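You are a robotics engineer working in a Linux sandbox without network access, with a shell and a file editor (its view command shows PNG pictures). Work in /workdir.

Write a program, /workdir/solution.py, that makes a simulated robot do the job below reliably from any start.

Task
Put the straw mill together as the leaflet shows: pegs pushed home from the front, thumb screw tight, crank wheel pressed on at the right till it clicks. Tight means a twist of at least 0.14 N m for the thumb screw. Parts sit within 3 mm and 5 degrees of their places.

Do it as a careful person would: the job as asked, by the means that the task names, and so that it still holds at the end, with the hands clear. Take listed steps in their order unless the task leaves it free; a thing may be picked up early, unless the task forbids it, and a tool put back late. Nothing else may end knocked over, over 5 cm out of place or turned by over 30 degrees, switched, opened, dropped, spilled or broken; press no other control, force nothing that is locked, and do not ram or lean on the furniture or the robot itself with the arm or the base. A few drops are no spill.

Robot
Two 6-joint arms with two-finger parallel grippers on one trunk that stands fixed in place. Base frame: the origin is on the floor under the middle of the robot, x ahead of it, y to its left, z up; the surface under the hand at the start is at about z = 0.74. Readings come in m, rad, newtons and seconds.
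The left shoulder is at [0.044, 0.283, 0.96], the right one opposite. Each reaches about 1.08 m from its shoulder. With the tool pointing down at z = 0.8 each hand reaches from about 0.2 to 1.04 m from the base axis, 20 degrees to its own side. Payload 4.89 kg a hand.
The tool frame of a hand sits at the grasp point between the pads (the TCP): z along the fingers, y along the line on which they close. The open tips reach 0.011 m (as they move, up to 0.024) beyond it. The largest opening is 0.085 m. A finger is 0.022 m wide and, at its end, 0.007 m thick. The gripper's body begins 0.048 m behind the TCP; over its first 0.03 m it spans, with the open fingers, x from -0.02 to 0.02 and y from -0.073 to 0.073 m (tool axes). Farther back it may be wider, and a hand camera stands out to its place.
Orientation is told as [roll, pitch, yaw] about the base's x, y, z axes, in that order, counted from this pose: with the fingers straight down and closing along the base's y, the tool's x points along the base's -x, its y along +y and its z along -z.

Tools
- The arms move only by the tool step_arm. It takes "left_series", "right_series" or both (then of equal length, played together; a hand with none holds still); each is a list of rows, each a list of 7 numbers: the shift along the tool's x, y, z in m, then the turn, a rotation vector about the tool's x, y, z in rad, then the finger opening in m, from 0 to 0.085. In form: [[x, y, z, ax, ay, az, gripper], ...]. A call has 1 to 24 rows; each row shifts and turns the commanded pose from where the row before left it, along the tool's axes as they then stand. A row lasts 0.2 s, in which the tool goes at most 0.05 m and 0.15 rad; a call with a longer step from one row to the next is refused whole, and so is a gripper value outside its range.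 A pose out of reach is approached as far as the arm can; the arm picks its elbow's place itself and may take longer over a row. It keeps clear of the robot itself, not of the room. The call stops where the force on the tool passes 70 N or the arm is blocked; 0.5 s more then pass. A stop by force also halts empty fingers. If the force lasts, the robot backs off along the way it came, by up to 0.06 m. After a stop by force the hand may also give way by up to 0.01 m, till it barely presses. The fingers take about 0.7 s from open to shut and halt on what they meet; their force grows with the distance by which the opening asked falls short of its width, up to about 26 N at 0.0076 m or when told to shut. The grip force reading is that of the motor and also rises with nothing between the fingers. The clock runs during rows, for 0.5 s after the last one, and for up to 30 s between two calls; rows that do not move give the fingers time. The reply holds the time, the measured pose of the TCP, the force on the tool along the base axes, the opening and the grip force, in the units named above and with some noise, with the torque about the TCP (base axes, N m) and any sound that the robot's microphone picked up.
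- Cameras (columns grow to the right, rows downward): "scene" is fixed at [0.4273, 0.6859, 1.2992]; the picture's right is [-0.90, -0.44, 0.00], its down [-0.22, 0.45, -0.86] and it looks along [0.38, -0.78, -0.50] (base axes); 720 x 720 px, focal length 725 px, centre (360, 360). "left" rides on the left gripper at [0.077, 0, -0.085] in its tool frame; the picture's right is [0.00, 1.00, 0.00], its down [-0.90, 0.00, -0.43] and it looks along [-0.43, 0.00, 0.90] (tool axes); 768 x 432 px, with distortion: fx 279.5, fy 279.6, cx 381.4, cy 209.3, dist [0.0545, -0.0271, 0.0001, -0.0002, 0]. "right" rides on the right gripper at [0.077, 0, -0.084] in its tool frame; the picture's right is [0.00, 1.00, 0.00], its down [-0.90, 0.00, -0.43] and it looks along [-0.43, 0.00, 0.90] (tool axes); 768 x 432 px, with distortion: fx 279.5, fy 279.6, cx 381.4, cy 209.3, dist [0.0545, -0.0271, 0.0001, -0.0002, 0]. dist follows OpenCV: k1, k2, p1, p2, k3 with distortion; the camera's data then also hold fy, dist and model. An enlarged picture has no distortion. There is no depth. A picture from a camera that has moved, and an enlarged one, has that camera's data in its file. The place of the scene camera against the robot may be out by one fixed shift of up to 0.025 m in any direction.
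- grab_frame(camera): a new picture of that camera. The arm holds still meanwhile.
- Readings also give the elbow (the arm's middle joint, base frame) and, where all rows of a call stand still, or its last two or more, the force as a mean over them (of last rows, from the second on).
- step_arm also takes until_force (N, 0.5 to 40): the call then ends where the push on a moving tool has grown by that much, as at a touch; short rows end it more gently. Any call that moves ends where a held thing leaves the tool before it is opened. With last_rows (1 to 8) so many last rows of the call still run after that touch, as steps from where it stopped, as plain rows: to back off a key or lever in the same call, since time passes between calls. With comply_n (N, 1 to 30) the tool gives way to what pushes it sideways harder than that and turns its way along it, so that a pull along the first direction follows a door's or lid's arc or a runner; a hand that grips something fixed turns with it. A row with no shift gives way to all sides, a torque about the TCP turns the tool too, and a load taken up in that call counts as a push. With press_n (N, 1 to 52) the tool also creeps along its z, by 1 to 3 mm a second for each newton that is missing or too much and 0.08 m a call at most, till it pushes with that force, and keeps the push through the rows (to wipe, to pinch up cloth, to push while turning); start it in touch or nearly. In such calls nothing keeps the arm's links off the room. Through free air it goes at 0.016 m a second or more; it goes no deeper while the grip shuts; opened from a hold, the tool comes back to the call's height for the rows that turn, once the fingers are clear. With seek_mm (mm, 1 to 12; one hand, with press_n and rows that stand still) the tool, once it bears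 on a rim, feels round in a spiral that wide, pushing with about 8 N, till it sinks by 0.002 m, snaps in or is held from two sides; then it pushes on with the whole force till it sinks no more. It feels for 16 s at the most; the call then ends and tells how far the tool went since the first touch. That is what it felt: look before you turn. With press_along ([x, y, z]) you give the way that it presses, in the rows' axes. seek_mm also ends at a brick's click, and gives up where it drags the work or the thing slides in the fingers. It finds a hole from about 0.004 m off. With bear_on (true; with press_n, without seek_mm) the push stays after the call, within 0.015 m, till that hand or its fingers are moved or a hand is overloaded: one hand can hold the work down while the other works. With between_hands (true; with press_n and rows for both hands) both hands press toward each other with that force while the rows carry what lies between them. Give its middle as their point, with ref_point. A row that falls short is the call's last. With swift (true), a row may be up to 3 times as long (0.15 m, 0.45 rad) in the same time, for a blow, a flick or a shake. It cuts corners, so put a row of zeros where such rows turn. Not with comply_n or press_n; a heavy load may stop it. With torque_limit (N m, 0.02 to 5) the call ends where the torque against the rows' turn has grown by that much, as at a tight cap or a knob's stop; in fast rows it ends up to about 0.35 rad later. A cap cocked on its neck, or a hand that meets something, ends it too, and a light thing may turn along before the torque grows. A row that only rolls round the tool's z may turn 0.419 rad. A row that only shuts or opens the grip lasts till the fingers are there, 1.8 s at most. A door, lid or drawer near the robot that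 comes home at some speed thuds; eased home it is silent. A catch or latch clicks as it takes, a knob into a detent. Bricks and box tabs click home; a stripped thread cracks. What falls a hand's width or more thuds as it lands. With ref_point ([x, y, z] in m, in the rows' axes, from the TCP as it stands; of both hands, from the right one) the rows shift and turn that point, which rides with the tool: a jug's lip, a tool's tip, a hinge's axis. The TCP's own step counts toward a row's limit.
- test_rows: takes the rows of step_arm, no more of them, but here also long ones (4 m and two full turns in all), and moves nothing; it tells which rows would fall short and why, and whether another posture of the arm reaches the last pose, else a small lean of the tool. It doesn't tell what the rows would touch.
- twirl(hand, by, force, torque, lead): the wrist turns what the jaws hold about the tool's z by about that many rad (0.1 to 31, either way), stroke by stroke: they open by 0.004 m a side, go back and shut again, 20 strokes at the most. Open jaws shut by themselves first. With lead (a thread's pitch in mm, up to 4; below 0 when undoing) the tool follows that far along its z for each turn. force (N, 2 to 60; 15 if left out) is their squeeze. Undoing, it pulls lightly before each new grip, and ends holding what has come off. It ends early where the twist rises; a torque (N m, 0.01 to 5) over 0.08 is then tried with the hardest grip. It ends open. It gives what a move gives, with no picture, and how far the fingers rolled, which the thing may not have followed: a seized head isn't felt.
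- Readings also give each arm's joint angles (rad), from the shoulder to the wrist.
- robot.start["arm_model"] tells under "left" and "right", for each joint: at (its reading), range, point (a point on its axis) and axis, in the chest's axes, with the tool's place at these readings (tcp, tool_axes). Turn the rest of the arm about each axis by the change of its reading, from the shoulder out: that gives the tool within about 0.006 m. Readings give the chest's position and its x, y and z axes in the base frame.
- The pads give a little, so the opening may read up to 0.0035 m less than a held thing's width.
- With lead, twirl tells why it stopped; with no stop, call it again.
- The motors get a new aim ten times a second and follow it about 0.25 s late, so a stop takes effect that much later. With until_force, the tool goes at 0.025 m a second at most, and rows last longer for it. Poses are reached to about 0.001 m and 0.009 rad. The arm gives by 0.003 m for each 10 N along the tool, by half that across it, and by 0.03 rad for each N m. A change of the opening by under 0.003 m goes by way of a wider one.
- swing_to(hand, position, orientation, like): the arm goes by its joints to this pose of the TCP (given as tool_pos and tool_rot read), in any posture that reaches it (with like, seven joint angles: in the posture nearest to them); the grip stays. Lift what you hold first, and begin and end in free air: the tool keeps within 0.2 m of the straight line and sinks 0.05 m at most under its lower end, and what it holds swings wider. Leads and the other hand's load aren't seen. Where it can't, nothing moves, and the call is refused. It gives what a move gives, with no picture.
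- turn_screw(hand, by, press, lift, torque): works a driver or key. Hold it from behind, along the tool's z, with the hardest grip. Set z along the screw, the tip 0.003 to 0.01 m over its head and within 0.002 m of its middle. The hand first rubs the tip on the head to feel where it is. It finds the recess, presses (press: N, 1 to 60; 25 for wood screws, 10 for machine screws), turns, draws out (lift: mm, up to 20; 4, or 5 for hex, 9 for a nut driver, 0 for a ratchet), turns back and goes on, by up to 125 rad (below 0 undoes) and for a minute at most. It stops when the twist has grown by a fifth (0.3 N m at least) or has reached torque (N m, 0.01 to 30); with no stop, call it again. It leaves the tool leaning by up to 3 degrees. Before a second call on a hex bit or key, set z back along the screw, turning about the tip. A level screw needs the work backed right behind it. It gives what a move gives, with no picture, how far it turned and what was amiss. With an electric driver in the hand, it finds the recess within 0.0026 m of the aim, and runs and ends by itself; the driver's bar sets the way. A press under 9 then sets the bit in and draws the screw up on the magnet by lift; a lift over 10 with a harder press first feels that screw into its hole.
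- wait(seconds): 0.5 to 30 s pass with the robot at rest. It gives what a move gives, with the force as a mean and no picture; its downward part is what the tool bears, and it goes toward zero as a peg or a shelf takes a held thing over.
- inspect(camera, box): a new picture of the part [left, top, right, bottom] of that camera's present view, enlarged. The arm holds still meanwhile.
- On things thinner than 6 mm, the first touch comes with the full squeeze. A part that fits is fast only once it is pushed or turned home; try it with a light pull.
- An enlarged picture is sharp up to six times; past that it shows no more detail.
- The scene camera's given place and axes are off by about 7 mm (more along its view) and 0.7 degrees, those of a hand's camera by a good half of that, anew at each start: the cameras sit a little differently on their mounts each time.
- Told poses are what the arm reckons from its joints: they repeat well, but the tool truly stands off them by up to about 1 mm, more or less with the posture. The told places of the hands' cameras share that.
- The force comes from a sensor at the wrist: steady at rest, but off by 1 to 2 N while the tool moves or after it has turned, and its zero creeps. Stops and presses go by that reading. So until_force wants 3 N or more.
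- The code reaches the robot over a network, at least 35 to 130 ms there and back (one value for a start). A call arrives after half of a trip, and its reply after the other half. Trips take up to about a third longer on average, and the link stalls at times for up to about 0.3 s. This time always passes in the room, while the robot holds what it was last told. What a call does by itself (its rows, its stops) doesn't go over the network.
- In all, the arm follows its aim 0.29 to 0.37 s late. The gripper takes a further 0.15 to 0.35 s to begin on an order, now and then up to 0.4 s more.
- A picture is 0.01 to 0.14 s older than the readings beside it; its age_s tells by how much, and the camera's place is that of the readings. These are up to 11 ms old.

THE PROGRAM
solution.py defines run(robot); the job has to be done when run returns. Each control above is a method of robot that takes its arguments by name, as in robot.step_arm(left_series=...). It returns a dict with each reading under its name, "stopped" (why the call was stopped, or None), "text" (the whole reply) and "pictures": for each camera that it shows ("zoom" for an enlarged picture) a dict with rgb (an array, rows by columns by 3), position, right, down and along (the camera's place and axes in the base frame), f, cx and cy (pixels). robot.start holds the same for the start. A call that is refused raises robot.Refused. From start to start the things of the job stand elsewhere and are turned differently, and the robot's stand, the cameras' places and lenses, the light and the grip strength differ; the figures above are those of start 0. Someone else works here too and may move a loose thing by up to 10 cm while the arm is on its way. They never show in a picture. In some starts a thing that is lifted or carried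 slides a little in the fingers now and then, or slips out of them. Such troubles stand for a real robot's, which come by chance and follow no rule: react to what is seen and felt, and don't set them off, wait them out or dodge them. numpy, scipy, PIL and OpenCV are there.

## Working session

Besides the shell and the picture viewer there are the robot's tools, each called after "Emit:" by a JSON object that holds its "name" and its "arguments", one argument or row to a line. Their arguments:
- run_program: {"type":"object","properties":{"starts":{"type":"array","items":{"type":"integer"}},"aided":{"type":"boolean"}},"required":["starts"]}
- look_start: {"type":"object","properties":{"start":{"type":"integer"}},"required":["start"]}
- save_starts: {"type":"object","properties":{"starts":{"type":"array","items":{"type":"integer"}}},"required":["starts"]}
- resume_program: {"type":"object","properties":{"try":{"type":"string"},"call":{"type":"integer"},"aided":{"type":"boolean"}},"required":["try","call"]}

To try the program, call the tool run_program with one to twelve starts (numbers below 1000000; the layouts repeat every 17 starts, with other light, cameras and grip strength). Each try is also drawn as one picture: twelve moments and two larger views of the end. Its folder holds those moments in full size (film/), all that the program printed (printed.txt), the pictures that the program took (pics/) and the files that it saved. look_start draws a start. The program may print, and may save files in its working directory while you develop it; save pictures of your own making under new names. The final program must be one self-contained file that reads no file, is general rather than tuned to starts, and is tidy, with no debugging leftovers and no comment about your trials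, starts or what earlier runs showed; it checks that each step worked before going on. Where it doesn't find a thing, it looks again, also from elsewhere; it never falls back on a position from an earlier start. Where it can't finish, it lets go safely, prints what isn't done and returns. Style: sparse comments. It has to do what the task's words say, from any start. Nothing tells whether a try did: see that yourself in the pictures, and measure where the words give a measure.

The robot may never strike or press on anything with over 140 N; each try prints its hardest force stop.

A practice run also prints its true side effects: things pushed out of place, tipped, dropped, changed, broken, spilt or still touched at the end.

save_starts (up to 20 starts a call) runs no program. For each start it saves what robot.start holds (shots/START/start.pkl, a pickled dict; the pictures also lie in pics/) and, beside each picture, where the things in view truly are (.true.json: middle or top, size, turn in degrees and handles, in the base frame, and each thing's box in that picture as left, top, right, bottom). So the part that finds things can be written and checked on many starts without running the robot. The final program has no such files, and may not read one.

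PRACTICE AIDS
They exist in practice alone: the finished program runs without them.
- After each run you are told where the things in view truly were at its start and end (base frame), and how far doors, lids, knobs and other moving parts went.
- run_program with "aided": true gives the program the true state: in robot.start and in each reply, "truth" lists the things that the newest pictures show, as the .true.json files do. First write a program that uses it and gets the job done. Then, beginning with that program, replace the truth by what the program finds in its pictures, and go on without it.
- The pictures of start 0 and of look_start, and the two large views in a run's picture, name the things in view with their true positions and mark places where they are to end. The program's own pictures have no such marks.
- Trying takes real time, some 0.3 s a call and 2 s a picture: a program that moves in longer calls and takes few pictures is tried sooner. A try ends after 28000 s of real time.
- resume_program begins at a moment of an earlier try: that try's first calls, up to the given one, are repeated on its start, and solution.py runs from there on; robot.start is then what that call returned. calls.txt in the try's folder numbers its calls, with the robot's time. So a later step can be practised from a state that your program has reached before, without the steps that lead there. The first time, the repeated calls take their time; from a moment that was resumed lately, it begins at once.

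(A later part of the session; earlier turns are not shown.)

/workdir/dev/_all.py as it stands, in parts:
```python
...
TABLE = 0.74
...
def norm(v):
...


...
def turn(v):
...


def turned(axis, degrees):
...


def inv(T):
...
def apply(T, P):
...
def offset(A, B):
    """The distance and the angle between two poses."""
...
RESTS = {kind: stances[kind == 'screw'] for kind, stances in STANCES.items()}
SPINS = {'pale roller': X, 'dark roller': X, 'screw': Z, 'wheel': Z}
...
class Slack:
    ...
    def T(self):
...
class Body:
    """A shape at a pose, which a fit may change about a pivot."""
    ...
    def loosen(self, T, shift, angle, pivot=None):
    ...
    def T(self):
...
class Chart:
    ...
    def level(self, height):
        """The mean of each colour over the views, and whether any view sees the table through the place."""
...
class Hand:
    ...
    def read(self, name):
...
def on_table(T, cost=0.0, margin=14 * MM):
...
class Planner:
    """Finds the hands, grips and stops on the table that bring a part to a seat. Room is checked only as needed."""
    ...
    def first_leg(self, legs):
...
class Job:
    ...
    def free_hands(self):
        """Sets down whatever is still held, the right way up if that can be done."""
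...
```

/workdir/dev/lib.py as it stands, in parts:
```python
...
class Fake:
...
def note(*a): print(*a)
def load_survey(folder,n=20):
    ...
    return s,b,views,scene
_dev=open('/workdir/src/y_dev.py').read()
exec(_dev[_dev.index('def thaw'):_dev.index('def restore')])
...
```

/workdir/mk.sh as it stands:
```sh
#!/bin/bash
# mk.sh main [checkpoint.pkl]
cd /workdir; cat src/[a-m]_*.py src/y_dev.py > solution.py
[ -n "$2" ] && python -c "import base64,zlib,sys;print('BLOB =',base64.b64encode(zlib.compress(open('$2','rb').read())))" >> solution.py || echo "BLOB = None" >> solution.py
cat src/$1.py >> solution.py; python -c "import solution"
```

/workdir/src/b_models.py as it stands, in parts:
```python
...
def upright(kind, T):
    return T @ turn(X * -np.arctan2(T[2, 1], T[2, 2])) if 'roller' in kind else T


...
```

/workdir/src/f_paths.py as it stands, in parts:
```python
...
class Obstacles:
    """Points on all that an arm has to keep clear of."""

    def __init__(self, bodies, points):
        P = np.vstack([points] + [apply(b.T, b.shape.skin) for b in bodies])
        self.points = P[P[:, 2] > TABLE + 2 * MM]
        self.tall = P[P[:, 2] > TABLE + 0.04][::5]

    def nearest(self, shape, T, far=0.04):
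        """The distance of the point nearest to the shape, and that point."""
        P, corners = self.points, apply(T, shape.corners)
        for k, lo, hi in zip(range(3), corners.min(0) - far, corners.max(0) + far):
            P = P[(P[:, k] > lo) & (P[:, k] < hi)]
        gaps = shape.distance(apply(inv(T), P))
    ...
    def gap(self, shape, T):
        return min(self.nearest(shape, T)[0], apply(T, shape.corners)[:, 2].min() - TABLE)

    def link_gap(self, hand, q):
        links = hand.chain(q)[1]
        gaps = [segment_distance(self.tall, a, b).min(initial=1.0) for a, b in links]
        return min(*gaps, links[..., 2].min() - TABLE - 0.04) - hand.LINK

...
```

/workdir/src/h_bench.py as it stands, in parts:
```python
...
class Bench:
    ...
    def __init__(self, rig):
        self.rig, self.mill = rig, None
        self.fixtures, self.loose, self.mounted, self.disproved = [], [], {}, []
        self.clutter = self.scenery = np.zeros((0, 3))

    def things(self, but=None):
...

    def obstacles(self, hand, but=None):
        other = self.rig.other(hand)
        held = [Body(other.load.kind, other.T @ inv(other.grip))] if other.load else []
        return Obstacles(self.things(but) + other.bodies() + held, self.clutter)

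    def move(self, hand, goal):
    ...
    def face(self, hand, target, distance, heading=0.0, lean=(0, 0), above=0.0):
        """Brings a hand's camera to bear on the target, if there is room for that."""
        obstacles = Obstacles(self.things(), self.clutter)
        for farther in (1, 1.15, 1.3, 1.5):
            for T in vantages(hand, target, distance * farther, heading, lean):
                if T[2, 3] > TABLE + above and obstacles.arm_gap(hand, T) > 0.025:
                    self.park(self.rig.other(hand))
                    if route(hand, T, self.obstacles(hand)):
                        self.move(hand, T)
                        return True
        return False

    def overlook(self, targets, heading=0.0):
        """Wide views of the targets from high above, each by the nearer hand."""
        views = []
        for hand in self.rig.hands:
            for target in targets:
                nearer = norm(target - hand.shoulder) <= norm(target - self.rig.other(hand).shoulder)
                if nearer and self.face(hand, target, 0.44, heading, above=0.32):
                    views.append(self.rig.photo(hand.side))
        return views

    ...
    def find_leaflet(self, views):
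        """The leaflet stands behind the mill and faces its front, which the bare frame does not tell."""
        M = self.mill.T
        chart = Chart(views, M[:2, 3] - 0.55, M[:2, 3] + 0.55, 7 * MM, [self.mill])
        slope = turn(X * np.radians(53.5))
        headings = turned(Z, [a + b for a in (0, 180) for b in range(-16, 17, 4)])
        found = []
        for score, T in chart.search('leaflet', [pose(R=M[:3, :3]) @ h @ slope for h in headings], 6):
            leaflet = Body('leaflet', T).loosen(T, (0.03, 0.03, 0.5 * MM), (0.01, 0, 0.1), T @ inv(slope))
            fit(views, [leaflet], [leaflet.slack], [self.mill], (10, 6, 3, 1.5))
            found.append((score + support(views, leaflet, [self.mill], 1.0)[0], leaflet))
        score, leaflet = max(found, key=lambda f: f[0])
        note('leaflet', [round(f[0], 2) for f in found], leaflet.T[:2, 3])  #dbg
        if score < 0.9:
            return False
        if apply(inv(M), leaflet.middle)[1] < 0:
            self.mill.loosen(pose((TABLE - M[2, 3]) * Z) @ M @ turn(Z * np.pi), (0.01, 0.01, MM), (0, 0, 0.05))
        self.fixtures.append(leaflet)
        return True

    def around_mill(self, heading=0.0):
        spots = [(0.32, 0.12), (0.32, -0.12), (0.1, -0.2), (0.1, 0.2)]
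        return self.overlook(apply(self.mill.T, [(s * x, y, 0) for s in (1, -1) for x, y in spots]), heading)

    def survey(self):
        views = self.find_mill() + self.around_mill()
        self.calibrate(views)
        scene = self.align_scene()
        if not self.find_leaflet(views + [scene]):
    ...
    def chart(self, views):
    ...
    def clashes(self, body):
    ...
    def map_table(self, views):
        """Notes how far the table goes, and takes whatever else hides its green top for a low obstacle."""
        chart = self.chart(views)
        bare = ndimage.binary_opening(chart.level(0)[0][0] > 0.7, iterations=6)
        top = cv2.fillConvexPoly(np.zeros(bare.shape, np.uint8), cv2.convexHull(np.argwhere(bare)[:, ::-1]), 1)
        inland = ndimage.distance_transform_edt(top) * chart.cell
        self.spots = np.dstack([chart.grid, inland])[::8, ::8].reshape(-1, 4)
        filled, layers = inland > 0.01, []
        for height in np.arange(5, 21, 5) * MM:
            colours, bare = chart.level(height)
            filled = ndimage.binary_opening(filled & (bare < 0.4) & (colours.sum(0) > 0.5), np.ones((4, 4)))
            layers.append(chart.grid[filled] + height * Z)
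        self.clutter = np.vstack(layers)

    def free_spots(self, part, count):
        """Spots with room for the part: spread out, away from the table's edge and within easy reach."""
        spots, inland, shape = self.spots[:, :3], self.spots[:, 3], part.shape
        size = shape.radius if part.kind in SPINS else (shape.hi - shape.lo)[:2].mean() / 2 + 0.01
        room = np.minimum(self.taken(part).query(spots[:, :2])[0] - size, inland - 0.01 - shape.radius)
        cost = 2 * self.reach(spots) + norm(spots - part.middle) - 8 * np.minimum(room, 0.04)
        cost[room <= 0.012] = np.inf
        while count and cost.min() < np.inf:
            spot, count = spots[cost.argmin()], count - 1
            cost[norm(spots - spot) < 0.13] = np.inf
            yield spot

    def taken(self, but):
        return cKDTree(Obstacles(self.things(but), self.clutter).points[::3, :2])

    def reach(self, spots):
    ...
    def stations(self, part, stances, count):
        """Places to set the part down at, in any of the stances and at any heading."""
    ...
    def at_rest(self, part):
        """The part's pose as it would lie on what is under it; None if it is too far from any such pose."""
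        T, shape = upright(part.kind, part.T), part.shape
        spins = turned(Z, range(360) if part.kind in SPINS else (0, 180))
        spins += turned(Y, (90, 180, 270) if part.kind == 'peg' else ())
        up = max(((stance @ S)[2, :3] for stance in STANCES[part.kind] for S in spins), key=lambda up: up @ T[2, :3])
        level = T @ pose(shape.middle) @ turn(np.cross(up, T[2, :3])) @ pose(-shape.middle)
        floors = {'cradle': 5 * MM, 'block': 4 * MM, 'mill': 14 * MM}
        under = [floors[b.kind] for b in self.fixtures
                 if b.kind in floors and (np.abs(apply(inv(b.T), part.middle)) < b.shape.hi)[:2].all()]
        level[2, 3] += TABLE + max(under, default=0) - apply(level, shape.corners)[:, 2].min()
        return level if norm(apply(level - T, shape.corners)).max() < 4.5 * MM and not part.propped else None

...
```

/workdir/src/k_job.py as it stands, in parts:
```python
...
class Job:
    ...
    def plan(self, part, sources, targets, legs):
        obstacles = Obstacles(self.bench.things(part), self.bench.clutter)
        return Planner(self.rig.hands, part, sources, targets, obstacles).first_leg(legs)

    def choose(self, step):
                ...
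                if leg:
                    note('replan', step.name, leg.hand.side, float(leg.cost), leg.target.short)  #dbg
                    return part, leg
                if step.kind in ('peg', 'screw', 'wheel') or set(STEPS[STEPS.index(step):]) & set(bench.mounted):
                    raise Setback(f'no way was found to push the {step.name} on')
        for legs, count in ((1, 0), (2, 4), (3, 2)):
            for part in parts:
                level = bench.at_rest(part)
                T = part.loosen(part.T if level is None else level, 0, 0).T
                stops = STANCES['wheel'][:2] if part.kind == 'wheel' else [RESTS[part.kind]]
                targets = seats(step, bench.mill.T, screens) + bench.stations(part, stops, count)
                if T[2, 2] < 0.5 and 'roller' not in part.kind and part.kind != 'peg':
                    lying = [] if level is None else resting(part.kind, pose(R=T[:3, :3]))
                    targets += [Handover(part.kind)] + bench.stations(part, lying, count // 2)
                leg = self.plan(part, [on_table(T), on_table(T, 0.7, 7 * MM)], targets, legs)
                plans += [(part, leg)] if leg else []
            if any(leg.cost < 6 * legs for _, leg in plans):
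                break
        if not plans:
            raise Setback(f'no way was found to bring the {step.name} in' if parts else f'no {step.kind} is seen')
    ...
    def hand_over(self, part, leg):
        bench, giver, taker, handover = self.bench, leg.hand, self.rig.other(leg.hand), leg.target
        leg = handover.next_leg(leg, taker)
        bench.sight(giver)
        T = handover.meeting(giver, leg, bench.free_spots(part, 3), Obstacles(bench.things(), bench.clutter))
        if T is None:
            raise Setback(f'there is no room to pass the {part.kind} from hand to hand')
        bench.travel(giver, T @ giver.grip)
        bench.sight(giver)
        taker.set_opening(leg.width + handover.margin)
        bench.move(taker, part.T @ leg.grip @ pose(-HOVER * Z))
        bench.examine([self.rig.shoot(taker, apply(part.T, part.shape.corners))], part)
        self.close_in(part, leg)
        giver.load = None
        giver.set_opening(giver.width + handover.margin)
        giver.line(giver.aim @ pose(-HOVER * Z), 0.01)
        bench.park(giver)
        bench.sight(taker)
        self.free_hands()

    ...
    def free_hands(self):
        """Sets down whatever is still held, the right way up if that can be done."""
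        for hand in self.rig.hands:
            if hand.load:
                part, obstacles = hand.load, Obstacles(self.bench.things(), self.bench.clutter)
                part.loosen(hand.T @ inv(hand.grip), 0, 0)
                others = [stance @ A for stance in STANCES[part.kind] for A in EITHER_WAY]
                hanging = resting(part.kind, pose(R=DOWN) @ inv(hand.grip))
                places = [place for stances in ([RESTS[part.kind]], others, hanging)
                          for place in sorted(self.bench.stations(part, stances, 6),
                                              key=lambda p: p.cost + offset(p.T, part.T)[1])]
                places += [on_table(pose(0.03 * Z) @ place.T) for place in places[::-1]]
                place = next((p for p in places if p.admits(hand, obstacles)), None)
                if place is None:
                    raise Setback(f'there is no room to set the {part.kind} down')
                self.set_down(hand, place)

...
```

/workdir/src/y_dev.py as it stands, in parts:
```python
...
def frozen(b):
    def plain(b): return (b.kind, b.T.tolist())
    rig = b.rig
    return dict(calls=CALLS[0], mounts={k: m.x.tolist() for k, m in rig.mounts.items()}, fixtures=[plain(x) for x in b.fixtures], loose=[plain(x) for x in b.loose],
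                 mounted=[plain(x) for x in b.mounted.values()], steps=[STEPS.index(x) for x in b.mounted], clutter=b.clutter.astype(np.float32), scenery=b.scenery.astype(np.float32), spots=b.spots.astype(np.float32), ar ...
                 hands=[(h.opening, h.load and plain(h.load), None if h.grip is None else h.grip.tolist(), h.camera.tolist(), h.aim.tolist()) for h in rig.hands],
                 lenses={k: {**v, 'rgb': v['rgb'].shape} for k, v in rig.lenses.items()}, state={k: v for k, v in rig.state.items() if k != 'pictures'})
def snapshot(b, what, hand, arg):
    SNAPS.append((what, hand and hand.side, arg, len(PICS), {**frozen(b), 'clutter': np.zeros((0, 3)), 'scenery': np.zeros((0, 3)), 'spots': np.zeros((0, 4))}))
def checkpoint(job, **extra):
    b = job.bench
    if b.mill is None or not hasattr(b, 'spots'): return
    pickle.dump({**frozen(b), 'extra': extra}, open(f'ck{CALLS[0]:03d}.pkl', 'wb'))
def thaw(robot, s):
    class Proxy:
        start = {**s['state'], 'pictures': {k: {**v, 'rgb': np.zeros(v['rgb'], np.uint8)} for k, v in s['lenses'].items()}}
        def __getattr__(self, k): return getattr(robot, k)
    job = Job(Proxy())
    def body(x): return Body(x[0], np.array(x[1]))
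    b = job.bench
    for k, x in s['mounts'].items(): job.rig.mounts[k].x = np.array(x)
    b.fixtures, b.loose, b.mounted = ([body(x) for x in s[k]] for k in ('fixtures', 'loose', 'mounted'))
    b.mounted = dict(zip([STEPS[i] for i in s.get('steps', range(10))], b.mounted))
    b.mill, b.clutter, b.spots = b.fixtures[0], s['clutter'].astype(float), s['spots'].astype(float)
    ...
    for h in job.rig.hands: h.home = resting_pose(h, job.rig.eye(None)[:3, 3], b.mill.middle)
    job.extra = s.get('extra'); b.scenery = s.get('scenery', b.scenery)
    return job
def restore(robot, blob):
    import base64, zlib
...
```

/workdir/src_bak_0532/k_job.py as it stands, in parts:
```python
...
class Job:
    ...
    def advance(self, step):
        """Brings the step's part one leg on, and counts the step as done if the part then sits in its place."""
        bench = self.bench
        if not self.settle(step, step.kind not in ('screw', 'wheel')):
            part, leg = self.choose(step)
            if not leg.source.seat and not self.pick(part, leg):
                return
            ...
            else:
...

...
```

View /workdir/views/a.png

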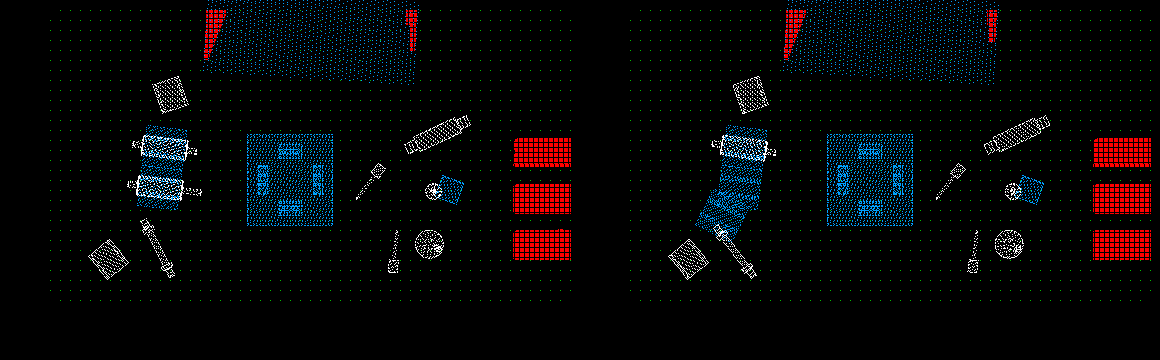

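```bash
cd /workdir; grep -h -A1 "  down" runs/02[0-9]_*/log.txt runs/03*/log.txt | grep -E "refit" | cut -c1-120 | awk '{print $3,$4}' | sort | uniq -c; grep -A3 "  down" runs/02[0-9]_*/log.txt runs/03*/log.txt | grep -E "refit (pale|dark)" | cut -c1-150 | head -30
```

```text
      1 bridge (0.87
      1 bridge (0.88
      1 bridge (0.89
      2 bridge (0.94
      4 bridge (1.00
      1 guide (0.86
      1 guide (0.89
      1 guide (0.94
      2 guide (0.95
      3 guide (0.96
      3 guide (0.97
     11 guide (0.98
      9 guide (0.99
      6 guide (1.00
      1 pale roller
      1 peg (0.98
      7 peg (0.99
      2 peg (1.00
      1 saddle (0.94
      1 saddle (0.95
      4 saddle (0.96
      2 saddle (0.97
      7 saddle (0.98
      5 saddle (0.99
      3 saddle (1.00
      2 screw (0.90
      1 screw (0.91
      1 wheel (0.80
      2 wheel (0.99
runs/024_start114/log.txt-[63]   refit pale roller (0.91 314)  [-0.3  0.1  0.6  0.1  0.1 -1.7]
```

```bash
cd /workdir; cp -r src src_bak_1040; python - <<'E'
import re
def sub(f,a,b,n=1):
    s=open('src/'+f).read(); assert s.count(a)>=1,(f,a); assert n==0 or s.count(a)==n,(f,a,s.count(a)); open('src/'+f,'w').write(s.replace(a,b))
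sub('b_models.py','''    return T @ turn(X * -np.arctan2(T[2, 1], T[2, 2])) if 'roller' in kind else T
''','''    """Of the poses in which the part looks the same, the one nearest to upright."""
    if kind == 'peg':
        return max((T @ A for A in turned(Y, range(0, 360, 90))), key=lambda U: U[2, 2])
    return T @ turn(X * -np.arctan2(T[2, 1], T[2, 2])) if 'roller' in kind else T
''')
sub('h_bench.py','''        spins += turned(Y, (90, 180, 270) if part.kind == 'peg' else ())
''','')
sub('k_job.py','''part.loosen(part.T if level is None else level, 0, 0).T''','''part.loosen(upright(part.kind, part.T) if level is None else level, 0, 0).T''')
sub('k_job.py',''' and 'roller' not in part.kind and part.kind != 'peg':''',':')
# obstacles
sub('f_paths.py','''    """Points on all that an arm has to keep clear of."""

    def __init__(self, bodies, points):
        P = np.vstack([points] + [apply(b.T, b.shape.skin) for b in bodies])
''','''    """Points on all that an arm has to keep clear of, and the plane of the wall."""

    def __init__(self, bodies, points, wall):
        P, self.wall = np.vstack([points] + [apply(b.T, b.shape.skin) for b in bodies]), wall
''')
sub('f_paths.py','''        return min(self.nearest(shape, T)[0], apply(T, shape.corners)[:, 2].min() - TABLE)
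''','''        return min(self.nearest(shape, T)[0], self.plane_gap(apply(T, shape.corners), TABLE))

    def plane_gap(self, points, floor):
        return min(points[..., 2].min() - floor, (points @ self.wall[:3]).min() + self.wall[3])
''')
sub('f_paths.py','''min(*gaps, links[..., 2].min() - TABLE - 0.04) - hand.LINK''','''min(*gaps, self.plane_gap(links, TABLE + 0.04)) - hand.LINK''')
sub('h_bench.py','''        self.rig, self.mill = rig, None
''','''        self.rig, self.mill, self.wall = rig, None, np.array([0, 0, 0, np.inf])
''')
sub('h_bench.py','''    def obstacles(self, hand, but=None):
        other = self.rig.other(hand)
        held = [Body(other.load.kind, other.T @ inv(other.grip))] if other.load else []
        return Obstacles(self.things(but) + other.bodies() + held, self.clutter)
''','''    def obstacles(self, hand=None, but=None):
        """What is on and behind the table and, for a given hand, the other arm with its load."""
        bodies = self.things(but)
        if hand:
            other = self.rig.other(hand)
            bodies += other.bodies() + ([Body(other.load.kind, other.T @ inv(other.grip))] if other.load else [])
        return Obstacles(bodies, self.clutter, self.wall)
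''')
sub('h_bench.py','obstacles = Obstacles(self.things(), self.clutter)','obstacles = self.obstacles()')
sub('k_job.py','''        obstacles = Obstacles(self.bench.things(part), self.bench.clutter)
        return Planner(self.rig.hands, part, sources, targets, obstacles).first_leg(legs)''','''        return Planner(self.rig.hands, part, sources, targets, self.bench.obstacles(but=part)).first_leg(legs)''')
sub('k_job.py','Obstacles(bench.things(), bench.clutter)','bench.obstacles()')
sub('k_job.py','Obstacles(self.bench.things(), self.bench.clutter)','self.bench.obstacles()')
sub('h_bench.py','''        self.fixtures.append(leaflet)
        return True
''','''        self.fixtures.append(leaflet)
        self.find_wall(chart, leaflet)
        return True

    def find_wall(self, chart, leaflet):
        """Takes a wall to rise where the table ends behind the leaflet."""
        top = chart.grid[ndimage.binary_opening(chart.level(0)[0][0] > 0.7, iterations=2)]
        back = self.mill.T[:3, 1]
        self.wall = np.r_[-back, (np.vstack([top, apply(leaflet.T, leaflet.shape.corners)]) @ back).max()]
        note('wall', (self.wall @ self.mill.T[:, 3]) * 1000)  #dbg
''')
E
cd dev; cat > w3.py <<'E'
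from lib import *
import lib
seen={}
for d in sorted(glob.glob('../runs/0[23]*_start1??')):
    s=int(d.split('start')[1]); 
    if d.split('/')[-1][:3] in('028',): continue
    if s%17==9 or s%17 not in seen: seen[s%17 if s%17!=9 else s]=d.split('/')[-1]
def f(d):
    lib.note=lambda *a: None
    s,b,views,scene=load_survey(d,11)
    return d,s%17,round(b.wall@b.mill.T[:,3],3)
from multiprocessing import Pool
for r in Pool(4).imap(f,seen.values()): print(r)
E
nproc; OMP_NUM_THREADS=1 python w3.py; grep -n "Obstacles(" *.py | grep -v _all
```

```text
2
('023_start100', 15, np.float64(0.444))
('023_start101', 16, np.float64(0.444))
('023_start102', 0, np.float64(0.451))
('023_start103', 1, np.float64(0.451))
('023_start104', 2, np.float64(0.451))
('023_start105', 3, np.float64(0.444))
('023_start106', 4, np.float64(0.528))
('023_start107', 5, np.float64(0.451))
('024_start108', 6, np.float64(0.451))
('024_start109', 7, np.float64(0.451))
('024_start110', 8, np.float64(0.451))
('024_start111', 9, np.float64(0.451))
('024_start112', 10, np.float64(0.457))
('024_start113', 11, np.float64(0.444))
('024_start114', 12, np.float64(0.451))
('024_start115', 13, np.float64(0.451))
('026_start116', 14, np.float64(0.451))
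('027_start128', 9, np.float64(0.451))
('030_start145', 9, np.float64(0.451))
p1.py:8:        ob=Obstacles(fx+loose,np.zeros((0,3)))
p10.py:6:g=grips_of(part.kind); obs=Obstacles(b.things(part),b.clutter)
p11.py:6:obs=Obstacles(b.things(part),b.clutter)
p3.py:17:            ob=Obstacles(b.things(part),b.clutter)
p5.py:21:                T=leg.target.meeting(g,l2,[p.T[:3,3] for p in b.stations(part,[np.eye(4)],3)[::12]],Obstacles(b.things(part),b.clutter))
p6.py:6:g=grips_of(part.kind); obs=Obstacles(b.things(part),b.clutter)
p7.py:21:            if Obstacles(b.things(),b.clutter).nearest(part.shape,T)[0]>0.001: break
p7.py:27:    P=Planner(job.rig.hands,part,[on_table(part.T,0,7*MM)],[],Obstacles(b.things(part),b.clutter))
q1.py:5:ob=Obstacles(fx,np.zeros((0,3)))
q2.py:9:    ob=Obstacles(b.things(),b.clutter); g=grips_of('guide'); h=job.rig.hands[0]
```

```bash
cd /workdir; cat > dev/ed.py <<'E'
def sub(f,a,b,n=1):
    p='/workdir/src/'+f; s=open(p).read(); assert s.count(a)>=1,(f,a); assert n==0 or s.count(a)==n,(f,a,s.count(a)); open(p,'w').write(s.replace(a,b))
E
cd dev; python - <<'E'
from ed import sub
sub('h_bench.py','''        self.spots = np.dstack([chart.grid, inland])[::8, ::8].reshape(-1, 4)
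''','''        self.spots, self.brink = chart.grid[::8, ::8].reshape(-1, 3), chart.grid[inland < 0.01]
''')
sub('h_bench.py','''        spots, inland, shape = self.spots[:, :3], self.spots[:, 3], part.shape
        size = shape.radius if part.kind in SPINS else (shape.hi - shape.lo)[:2].mean() / 2 + 0.01
        room = np.minimum(self.taken(part).query(spots[:, :2])[0] - size, inland - 0.01 - shape.radius)
        cost = 2 * self.reach(spots) + norm(spots - part.middle) - 8 * np.minimum(room, 0.04)
        cost[room <= 0.012] = np.inf
''','''        spots, half = self.spots, (part.shape.hi - part.shape.lo)[:2] / 2
        room = self.taken(part).query(spots[:, :2])[0]
        spare = room - (part.shape.radius if part.kind in SPINS else half.mean() + 0.01)
        cost = 2 * self.reach(spots) + norm(spots - part.middle) - 8 * np.minimum(spare, 0.04) + 0.4 * (spare < 0.012)
        cost[room < half.min() + 0.02] = np.inf
''')
sub('h_bench.py','''cKDTree(Obstacles(self.things(but), self.clutter).points[::3, :2])''','''cKDTree(np.vstack([self.obstacles(but=but).points, self.brink])[::3, :2])''')
sub('h_bench.py','''self.clutter = self.scenery = np.zeros((0, 3))''','''self.clutter = self.scenery = self.spots = self.brink = np.zeros((0, 3))''')
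sub('k_job.py','''                places = [place for stances in ([RESTS[part.kind]], others, hanging)
                          for place in sorted(self.bench.stations(part, stances, 6),
                                              key=lambda p: p.cost + offset(p.T, part.T)[1])]
''','''                places = [on_table(b.T) for b in bench.fixtures if b.kind == 'cradle' and 'roller' in part.kind
                          and not bench.clashes(Body(part.kind, b.T))]
                for stances in ([RESTS[part.kind]], others, hanging):
                    places += sorted(bench.stations(part, stances, 8), key=lambda p: p.cost + offset(p.T, part.T)[1])
''')
sub('k_job.py','''        for hand in self.rig.hands:
            if hand.load:
                part, obstacles = hand.load, self.bench.obstacles()''','''        bench = self.bench
        for hand in self.rig.hands:
            if hand.load:
                part, obstacles = hand.load, bench.obstacles()''')
sub('y_dev.py',"spots=b.spots.astype(np.float32),","spots=b.spots.astype(np.float32), brink=b.brink[::5].astype(np.float32), wall=b.wall,")
sub('y_dev.py',"'spots': np.zeros((0, 4))}","'spots': np.zeros((0, 3)), 'brink': np.zeros((0, 3))}")
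sub('y_dev.py',"if b.mill is None or not hasattr(b, 'spots'): return","if b.mill is None or not len(b.spots): return")
sub('y_dev.py',"b.scenery = s.get('scenery', b.scenery)","""b.scenery = s.get('scenery', b.scenery)
    b.wall = s.get('wall', np.r_[-b.mill.T[:3, 1], b.mill.T[:3, 1] @ b.mill.T[:3, 3] + 0.451])
    b.brink = s['brink'].astype(float) if 'brink' in s else np.repeat(b.spots[b.spots[:, 3] < 0.012, :3], 3, 0); b.spots = b.spots[:, :3]""")
E
sed -i -E 's/Obstacles\(b\.things\(part\),b\.clutter\)/b.obstacles(but=part)/g; s/Obstacles\(b\.things\(\),b\.clutter\)/b.obstacles()/g' p*.py; cat p4.py p7.py
```

```text
from lib import *
import lib
lib.note=lambda *a:None
for f in sys.argv[1:]:
    S=pickle.load(open(f,'rb')); job=thaw(Fake(None),S); b=job.bench; M=b.mill.T; out=[]
    for st in job.undone():
        t=time.time(); txt=''
        try:
            for k in range(4):
                part,leg=job.choose(st); p,q=part.T@leg.grip,leg.target.T@leg.grip
                if leg.cost>3.3 or k: txt+=f" {leg.hand.side[0]}{leg.cost:.1f}{'^'*int((leg.target.short or 0)*250+.1)} {np.degrees(np.arccos(-p[2,2]*.99999)):.0f}/{np.degrees(np.arccos(-q[2,2]*.99999)):.0f} w{leg.width*1000:.0f}{'k'*bool(leg.skew)}"+('' if leg.target.seat else str(leg.target.T[:2,3]))
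                part.loosen(leg.target.T,0,0)
                if leg.target.seat: break
        except Setback: txt+=' ----'; part=[q for q in b.loose if q.kind==st.kind][0]
        if txt: out.append(f'{st.name[:2]}{txt} {time.time()-t:.0f}s')
        b.loose.remove(part); b.mounted[st]=Body(st.kind,M@(pose(-.0077*Z) if st.kind=='screw' else np.eye(4))@st.goals[0])
    print(f.split('/')[-2:],M[:2,3],'|'.join(out),flush=True)
from lib import *
import lib
lib.note=lambda *a:None
def samples(seed,kinds,lays,n=1):
  for lay in lays:
    for i,st in enumerate(STEPS):
      if kinds and st.kind not in kinds: continue
      for j in range(n):
       for m,S in enumerate(STANCES[st.kind]):
        if st.kind=='screw' and m in (0,3): continue
        rng=np.random.default_rng([seed,lay,i,j,m])
        job=thaw(Fake(None),pickle.load(open(f'lay/{lay}.pkl','rb'))); b=job.bench; M=b.mill.T
        for s in STEPS[:i]:
            q=[q for q in b.loose if q.kind==s.kind][0]; b.loose.remove(q); b.mounted[s]=Body(s.kind,M@(pose(-.0077*Z) if s.kind=='screw' else np.eye(4))@s.goals[0])
        parts=[q for q in b.loose if q.kind==st.kind]; part=parts[0]
        for q in parts[1:]: b.loose.remove(q); b.fixtures.append(q)
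        b.loose.remove(part); p0=part.middle[:2]
        for _ in range(200):
            p=p0+(M[:2,3]-p0)*rng.uniform(0,1)*(rng.uniform()<.4)+rng.normal(0,.03,2)
            T=turn(Z*rng.uniform(0,6.3))@S; T=pose(np.r_[p,TABLE]-apply(T,part.shape.middle)*[1,1,0])@T
            if b.obstacles().nearest(part.shape,T)[0]>0.001: break
        else: continue
        part.loosen(T,0,0); b.loose.append(part)
        yield lay,st,m,job,part
def grippable(job,part):
    b=job.bench; g=grips_of(part.kind)
    P=Planner(job.rig.hands,part,[on_table(part.T,0,7*MM)],[],b.obstacles(but=part))
    r=np.isfinite(P.strain[0]).any()
    for _ in range(500):
        c=P.strain[0]+P.hold+P.cramp[0]; h,k=np.unravel_index(c.argmin(),c.shape)
        if not np.isfinite(c[h,k]): return 'room' if r else 'reach'
        if (0,h,k) in P.checked: return 'ok'
        P.check(0,h,k)
if __name__=='__main__':
  C=collections.defaultdict(collections.Counter)
  for lay,st,m,job,part in samples(int(sys.argv[2]),[k for k in sys.argv[3].split(',') if k],eval(sys.argv[4]),int(sys.argv[5])):
    r=grippable(job,part); t=time.time()
    if sys.argv[1]=='full' and r=='ok':
        try: job.choose(st)
        except Setback: r='plan'
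    C[st.kind,m][r]+=1
    if r!='ok' and len(sys.argv)>6: print(lay,st.name,m,r,part.middle[:2],apply(inv(job.bench.mill.T),part.middle)[:2],f'{np.degrees(np.arctan2(part.T[1,0],part.T[0,0])):.0f} {time.time()-t:.0f}s',flush=True)
  for k,v in C.items(): print(k,dict(v))
```

```bash
cd /workdir/dev; export OMP_NUM_THREADS=1; (python p4.py lay/{0..8}.pkl > /tmp/p4a.txt 2>&1 &) ; python p6.py ../runs/031_start58/ck358.pkl 2>&1 | tail -2;  python p6.py ../runs/031_start57/ck460.pkl 2>&1 | tail -2; cat > p12.py <<'E'
from lib import *
S=pickle.load(open(sys.argv[1],'rb')); job=thaw(Fake(None),S); b=job.bench
job.set_down=lambda hand,place: print('down',place.T[:3,3],place.T[:3,0],place.cost)
t=time.time(); job.free_hands(); print(time.time()-t)
b.fixtures=[x for x in b.fixtures if x.kind!='cradle']
job.free_hands()
E
python p12.py ../runs/031_start56/ck103.pkl; python p4.py lay/{9..16}.pkl; cat /tmp/p4a.txt; cat p5.py
```

```text
plan right peg right 3.661714553833008 [658.8  -20.05 749.  ] None [ -0.   -11.    17.67] 18.000000000000004 0.0
plan right peg right 0.4782075881958008 seat 0.0 [ -0.   -17.    17.67] 18.000000000000004 0.0
plan right peg right 7.138612747192383 [729.85 -29.05 749.  ] None [ 0.   21.34 18.97] 6.0 0.0
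plan right peg right 0.4782075881958008 seat 0.0 [ -0.   -17.    17.67] 18.000000000000004 0.0
down [0.77 0.17 0.77] [-0.45 -0.89 -0.01] 0.0
0.23007822036743164
down [ 0.68 -0.06  0.76] [-0. -1.  0.] 1.5
['lay', '9.pkl'] [0.73 0.19] cr r7.3 30/60 w56[0.33 0.03] l1.6 20/20 w56 12s
['lay', '10.pkl'] [ 0.84 -0.08] ba r4.4 0/0 w54 3s|cr r3.9 40/52 w56 2s
['lay', '11.pkl'] [ 0.89 -0.03] sa l11.5 22/22 w20k[0.81 0.13] r3.9 30/30 w12 3s|ba r11.1^^ 18/18 w54 8s|cr r4.0 40/50 w56 2s
['lay', '12.pkl'] [ 0.84 -0.03] ba r5.4^ 11/11 w54 2s|cr r4.0 40/50 w56 2s
['lay', '13.pkl'] [ 0.84 -0.08] ba r5.1^ 6/6 w54 2s|cr r3.9 40/52 w56 1s
['lay', '14.pkl'] [ 0.84 -0.03] ba r5.4^ 11/11 w54 4s|cr r4.1 40/52 w56 2s
['lay', '15.pkl'] [ 0.84 -0.08] ba r4.5 0/0 w54 3s|cr r3.9 40/52 w56 2s
['lay', '16.pkl'] [ 0.89 -0.03] sa r3.9 30/30 w12 1s|br r4.6 20/20 w32 0s|ba l14.3 0/0 w54[ 0.71 -0.09] r11.1^^ 17/17 w54 17s|cr r4.0 40/50 w56 1s
['lay', '0.pkl'] [ 0.84 -0.03] sa l3.3 20/20 w12 1s|ba r5.4^ 11/11 w54 5s|cr r4.0 40/52 w56 2s
['lay', '1.pkl'] [ 0.84 -0.08] sa l3.9 30/30 w12 1s|ba l7.4 0/0 w54[ 0.66 -0.  ] r4.2 0/0 w54 13s|fr l9.8 26/26 w58k[ 0.66 -0.  ] r0.6 12/12 w54 3s|cr r3.9 40/52 w56 2s
['lay', '2.pkl'] [ 0.84 -0.08] ri r3.7 0/0 w18[ 0.68 -0.02] r0.5 0/0 w18 1s|ba r4.8^ 6/6 w54 3s|cr r3.9 40/52 w56 2s
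['lay', '3.pkl'] [ 0.89 -0.13] pa r3.6 19/7 w40 6s|br r3.3 40/40 w32 0s|ri r3.7 0/0 w18[ 0.73 -0.05] r0.5 0/0 w18 1s|ba r5.6^ 11/11 w54 2s|cr r4.2 40/52 w56 2s
['lay', '4.pkl'] [ 0.89 -0.08] pa l4.8^ 14/19 w40 5s|sa r3.4 20/20 w12 1s|ba l10.8 0/0 w54[0.71 0.  ] r7.6^^ 15/15 w54 13s|cr r3.9 40/52 w56 1s
['lay', '5.pkl'] [ 0.84 -0.13] ba r3.6 0/0 w54 2s|cr r3.8 40/52 w56 1s
['lay', '6.pkl'] [ 0.89 -0.13] pa r3.4 19/7 w40 5s|br r5.3 40/40 w32 0s|ba r5.8^ 11/11 w54 2s|cr r3.8 40/52 w56 2s
['lay', '7.pkl'] [ 0.84 -0.08] ba l7.4 0/0 w54[ 0.66 -0.  ] r4.2 0/0 w54 9s|cr r3.9 40/52 w56 1s
from lib import *
import lib
lib.note=lambda *a:None
rng=np.random.default_rng(int(sys.argv[2]))
for i,st in enumerate(STEPS):
  if st.name not in sys.argv[3].split(','): continue
  for n,S in enumerate(STANCES[st.kind][1:]):
    job=thaw(Fake(None),pickle.load(open(sys.argv[1],'rb'))); b=job.bench; M=b.mill.T
    for s in STEPS[:i]:
        b.loose.remove([q for q in b.loose if q.kind==s.kind][0]); b.mounted[s]=Body(s.kind,M@(pose(-.0077*Z) if s.kind=='screw' else np.eye(4))@s.goals[0])
    parts=[q for q in b.loose if q.kind==st.kind]; part=parts[0]
    for q in parts[1:]: b.loose.remove(q); b.fixtures.append(q)
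    part.loosen(pose(np.r_[part.middle[:2],TABLE],rot(Z*rng.uniform(0,6.3)))@S,0,0)
    t=time.time(); txt=''
    try:
        for k in range(5):
            part,leg=job.choose(st); p=part.T@leg.grip
            txt+=f" {leg.hand.side[0]}{leg.cost:.1f} {np.degrees(np.arccos(-p[2,2]*.99999)):.0f} w{leg.width*1000:.0f}{'k'*bool(leg.skew)}"
            if isinstance(leg.target,Handover):
                g=leg.hand; g.grip=leg.grip; l2=leg.target.next_leg(leg,job.rig.other(g))
                T=leg.target.meeting(g,l2,[p.T[:3,3] for p in b.stations(part,[np.eye(4)],3)[::12]],b.obstacles(but=part))
                txt+=f" HO {(leg.grip[:3,3]*1000).round()} {(l2.grip[:3,3]*1000).round()} w{l2.width*1000:.0f} phi{np.degrees(np.arccos(leg.grip[:3,2]@l2.grip[:3,2])):.0f} {None if T is None else T[:3,3]}"; break
            part.loosen(leg.target.T,0,0)
            if leg.target.seat: break
    except Setback: txt+=' ----'
    print(st.name,n+1,txt,f'{time.time()-t:.0f}s',flush=True)
```

```bash
cd /workdir/dev; export OMP_NUM_THREADS=1; cat p9.py; grep -H "plan crank" ../runs/0{20,24,25,27,30}_start{26,111,77,128,145}/log.txt 2>/dev/null| cut -c1-160; grep -H "plan crank" ../runs/031*/log.txt | cut -c1-160; tail -1 /tmp/p4a.txt
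```

```text
from lib import *
import lib
lib.note=lambda *a:None
for lay in eval(sys.argv[1]):
    job=thaw(Fake(None),pickle.load(open(f'lay/{lay}.pkl','rb'))); b=job.bench; M=b.mill.T; st=STEPS[-1]
    for s in STEPS[:-1]:
        b.loose.remove([q for q in b.loose if q.kind==s.kind][0]); b.mounted[s]=Body(s.kind,M@(pose(-.0077*Z) if s.kind=='screw' else np.eye(4))@s.goals[0])
    txt=''; t=time.time()
    for k in range(4):
        part,leg=job.choose(st); p,q=part.T@leg.grip,leg.target.T@leg.grip
        txt+=f" {leg.hand.side[0]}{leg.cost:.1f} {np.degrees(np.arccos(-p[2,2]*.99999)):.0f}/{np.degrees(np.arccos(-q[2,2]*.99999)):.0f}"+('' if leg.target.seat else str(leg.target.T[:3,3]))
        part.loosen(leg.target.T,0,0)
        if leg.target.seat: break
    W=inv(M)@part.T; print(lay,txt,f'knob {np.degrees(np.arctan2(W[1,0],-W[2,0])):.0f} {time.time()-t:.0f}s',flush=True)
../runs/020_start26/log.txt:[326] plan crank wheel right 7.40 [330.2  28.  768. ] None [-5.8  0.  25.2] 56.00 0.00
../runs/020_start26/log.txt:[340] plan crank wheel left 1.72 seat 0.00 [-8.8  0.  14.3] 56.00 0.00
../runs/020_start26/log.txt:[344] plan crank wheel left 1.72 seat 0.00 [-8.8  0.  14.3] 56.00 0.00
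../runs/025_start77/log.txt:[583] plan crank wheel right 7.34 [329.4  28.9 768. ] None [-5.8  0.  25.2] 56.00 0.00
../runs/025_start77/log.txt:[629] plan crank wheel right 7.34 [329.4  28.9 768. ] None [-5.8  0.  25.2] 56.00 0.00
../runs/025_start77/log.txt:[643] plan crank wheel left 1.67 seat 0.00 [-8.5  2.3 14.3] 56.00 0.00
../runs/027_start128/log.txt:[310] plan crank wheel right 7.30 [329.   30.2 768. ] None [-5.8  0.  25.2] 56.00 0.00
../runs/027_start128/log.txt:[324] plan crank wheel left 1.62 seat 0.00 [-8.8  0.  14.3] 56.00 0.00
../runs/030_start145/log.txt:[294] plan crank wheel right 7.44 [331.   28.4 768. ] None [-5.8  0.  25.2] 56.00 0.00
../runs/030_start145/log.txt:[340] plan crank wheel left 1.78 seat 0.00 [-8.5  2.3 14.3] 56.00 0.00
../runs/031_start54/log.txt:[780] plan crank wheel right 4.20 seat 0.00 [-9.2 -2.5 25. ] 56.00 0.00
../runs/031_start54/log.txt:[825] plan crank wheel right 3.94 seat 0.00 [-9.6  0.  25. ] 56.00 0.00
../runs/031_start55/log.txt:[554] plan crank wheel right 3.93 seat 0.00 [-9.2  2.5 25. ] 56.00 0.00
../runs/031_start55/log.txt:[600] plan crank wheel right 3.93 seat 0.00 [-9.2  2.5 25. ] 56.00 0.00
../runs/031_start59/log.txt:[662] plan crank wheel right 4.01 seat 0.00 [-9.6  0.  25. ] 56.00 0.00
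../runs/031_start59/log.txt:[708] plan crank wheel right 5.51 seat 0.00 [-9.6 -9.6 23.9] 56.00 0.00
['lay', '7.pkl'] [ 0.84 -0.08] ba l7.4 0/0 w54[ 0.66 -0.  ] r4.2 0/0 w54 9s|cr r3.9 40/52 w56 1s
```

```bash
cd /workdir/dev; sed -n '/^\[294\] plan/,/^\[340\] plan/p' ../runs/030_start145/log.txt | cut -c1-170 | grep -v "refit" ; sed -n '/^\[294\] plan/,/^\[340\] plan/p' ../runs/030_start145/log.txt | cut -c1-170 | grep "refit wheel"; sleep 45; tail -1 /tmp/p4a.txt; export OMP_NUM_THREADS=1; sed -i 's/\[p.T\[:3,3\] for p in b.stations(part,\[np.eye(4)\],3)\[::12\]\]/b.free_spots(part,3)/' p5.py; python p5.py lay/9.pkl 1 "saddle,bridge,front guide,thumb screw,crank wheel"
```

```text
[294] plan crank wheel right 7.44 [331.   28.4 768. ] None [-5.8  0.  25.2] 56.00 0.00
[300]   closed 56.00 34.60 [ 0.  -0.7  1.6] [ 0.2  0.5 -0.1]
[303] SETBACK the wheel slipped out of the fingers
[340] found wheel 1.14 [355.9  22.  767.6] False 89.57
[340] search 0 []
[340] plan crank wheel left 1.78 seat 0.00 [-8.5  2.3 14.3] 56.00 0.00
[297]   refit wheel (0.99 230) level [ 0.2  0.5  0.8  1.3 -2.1 18.9]
[321]   refit wheel (0.51 353) FREE [ 3.5  1.5 -6.5  3.6 -4.3 14.6]
['lay', '8.pkl'] [ 0.89 -0.03] sa r3.9 30/30 w12 1s|br r8.7 10/10 w36k[ 0.75 -0.25] r1.4 30/30 w32 1s|ba l14.9 0/0 w54[0.73 0.09] r11.5^^ 19/19 w54 16s|cr r4.0 40/50 w56 1s
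saddle 1  r6.1 21 w10 HO [15. 21. 20.] [-17.   0.  34.] w12 phi93 [0.37 0.18 0.86] 3s
saddle 2  r9.7 40 w12 HO [-67.   0.  -3.] [-9.  0. 31.] w12 phi100 [0.37 0.18 0.87] 2s
bridge 1  l3.7 10 w18 HO [-3. 18.  9.] [28.  0. 29.] w32 phi92 [0.37 0.2  0.86] 1s
bridge 2  l6.6 20 w32 HO [ -7.   0. -10.] [-35.   0.  29.] w32 phi120 [0.42 0.33 0.87] 1s
thumb screw 1  l5.9 21 w31 l1.7 59 w31 7s
thumb screw 2  l5.3 20 w8 HO [ 5.  3. -7.] [ 0. 17. 41.] w31 phi90 [0.39 0.17 0.88] 1s
thumb screw 3  l5.9 25 w31 2s
front guide 1  l1.5 42 w54 1s
front guide 2  r5.1 42 w54 HO [ 0. 13. -3.] [ -0. -10.  32.] w54 phi118 [0.32 0.17 0.87] 1s
front guide 3  r3.6 0 w60 HO [-21.   0.   8.] [ 0.  0. 24.] w54 phi90 [0.33 0.16 0.86] 1s
crank wheel 1  l3.9 31 w56 4s
crank wheel 2  r4.6 49 w56 HO [-12.   0.   8.] [ 0.  0. 23.] w56 phi100 [0.62 0.02 0.86] 4s
```

```bash
cd /workdir; ./mk.sh probe9; echo "SEED, TILT, SHARE, COUNT, DROPS = 2, False, (0.05,0.6), 5, [s.name for s in STEPS]" >> solution.py
```

```text
(no output)
```

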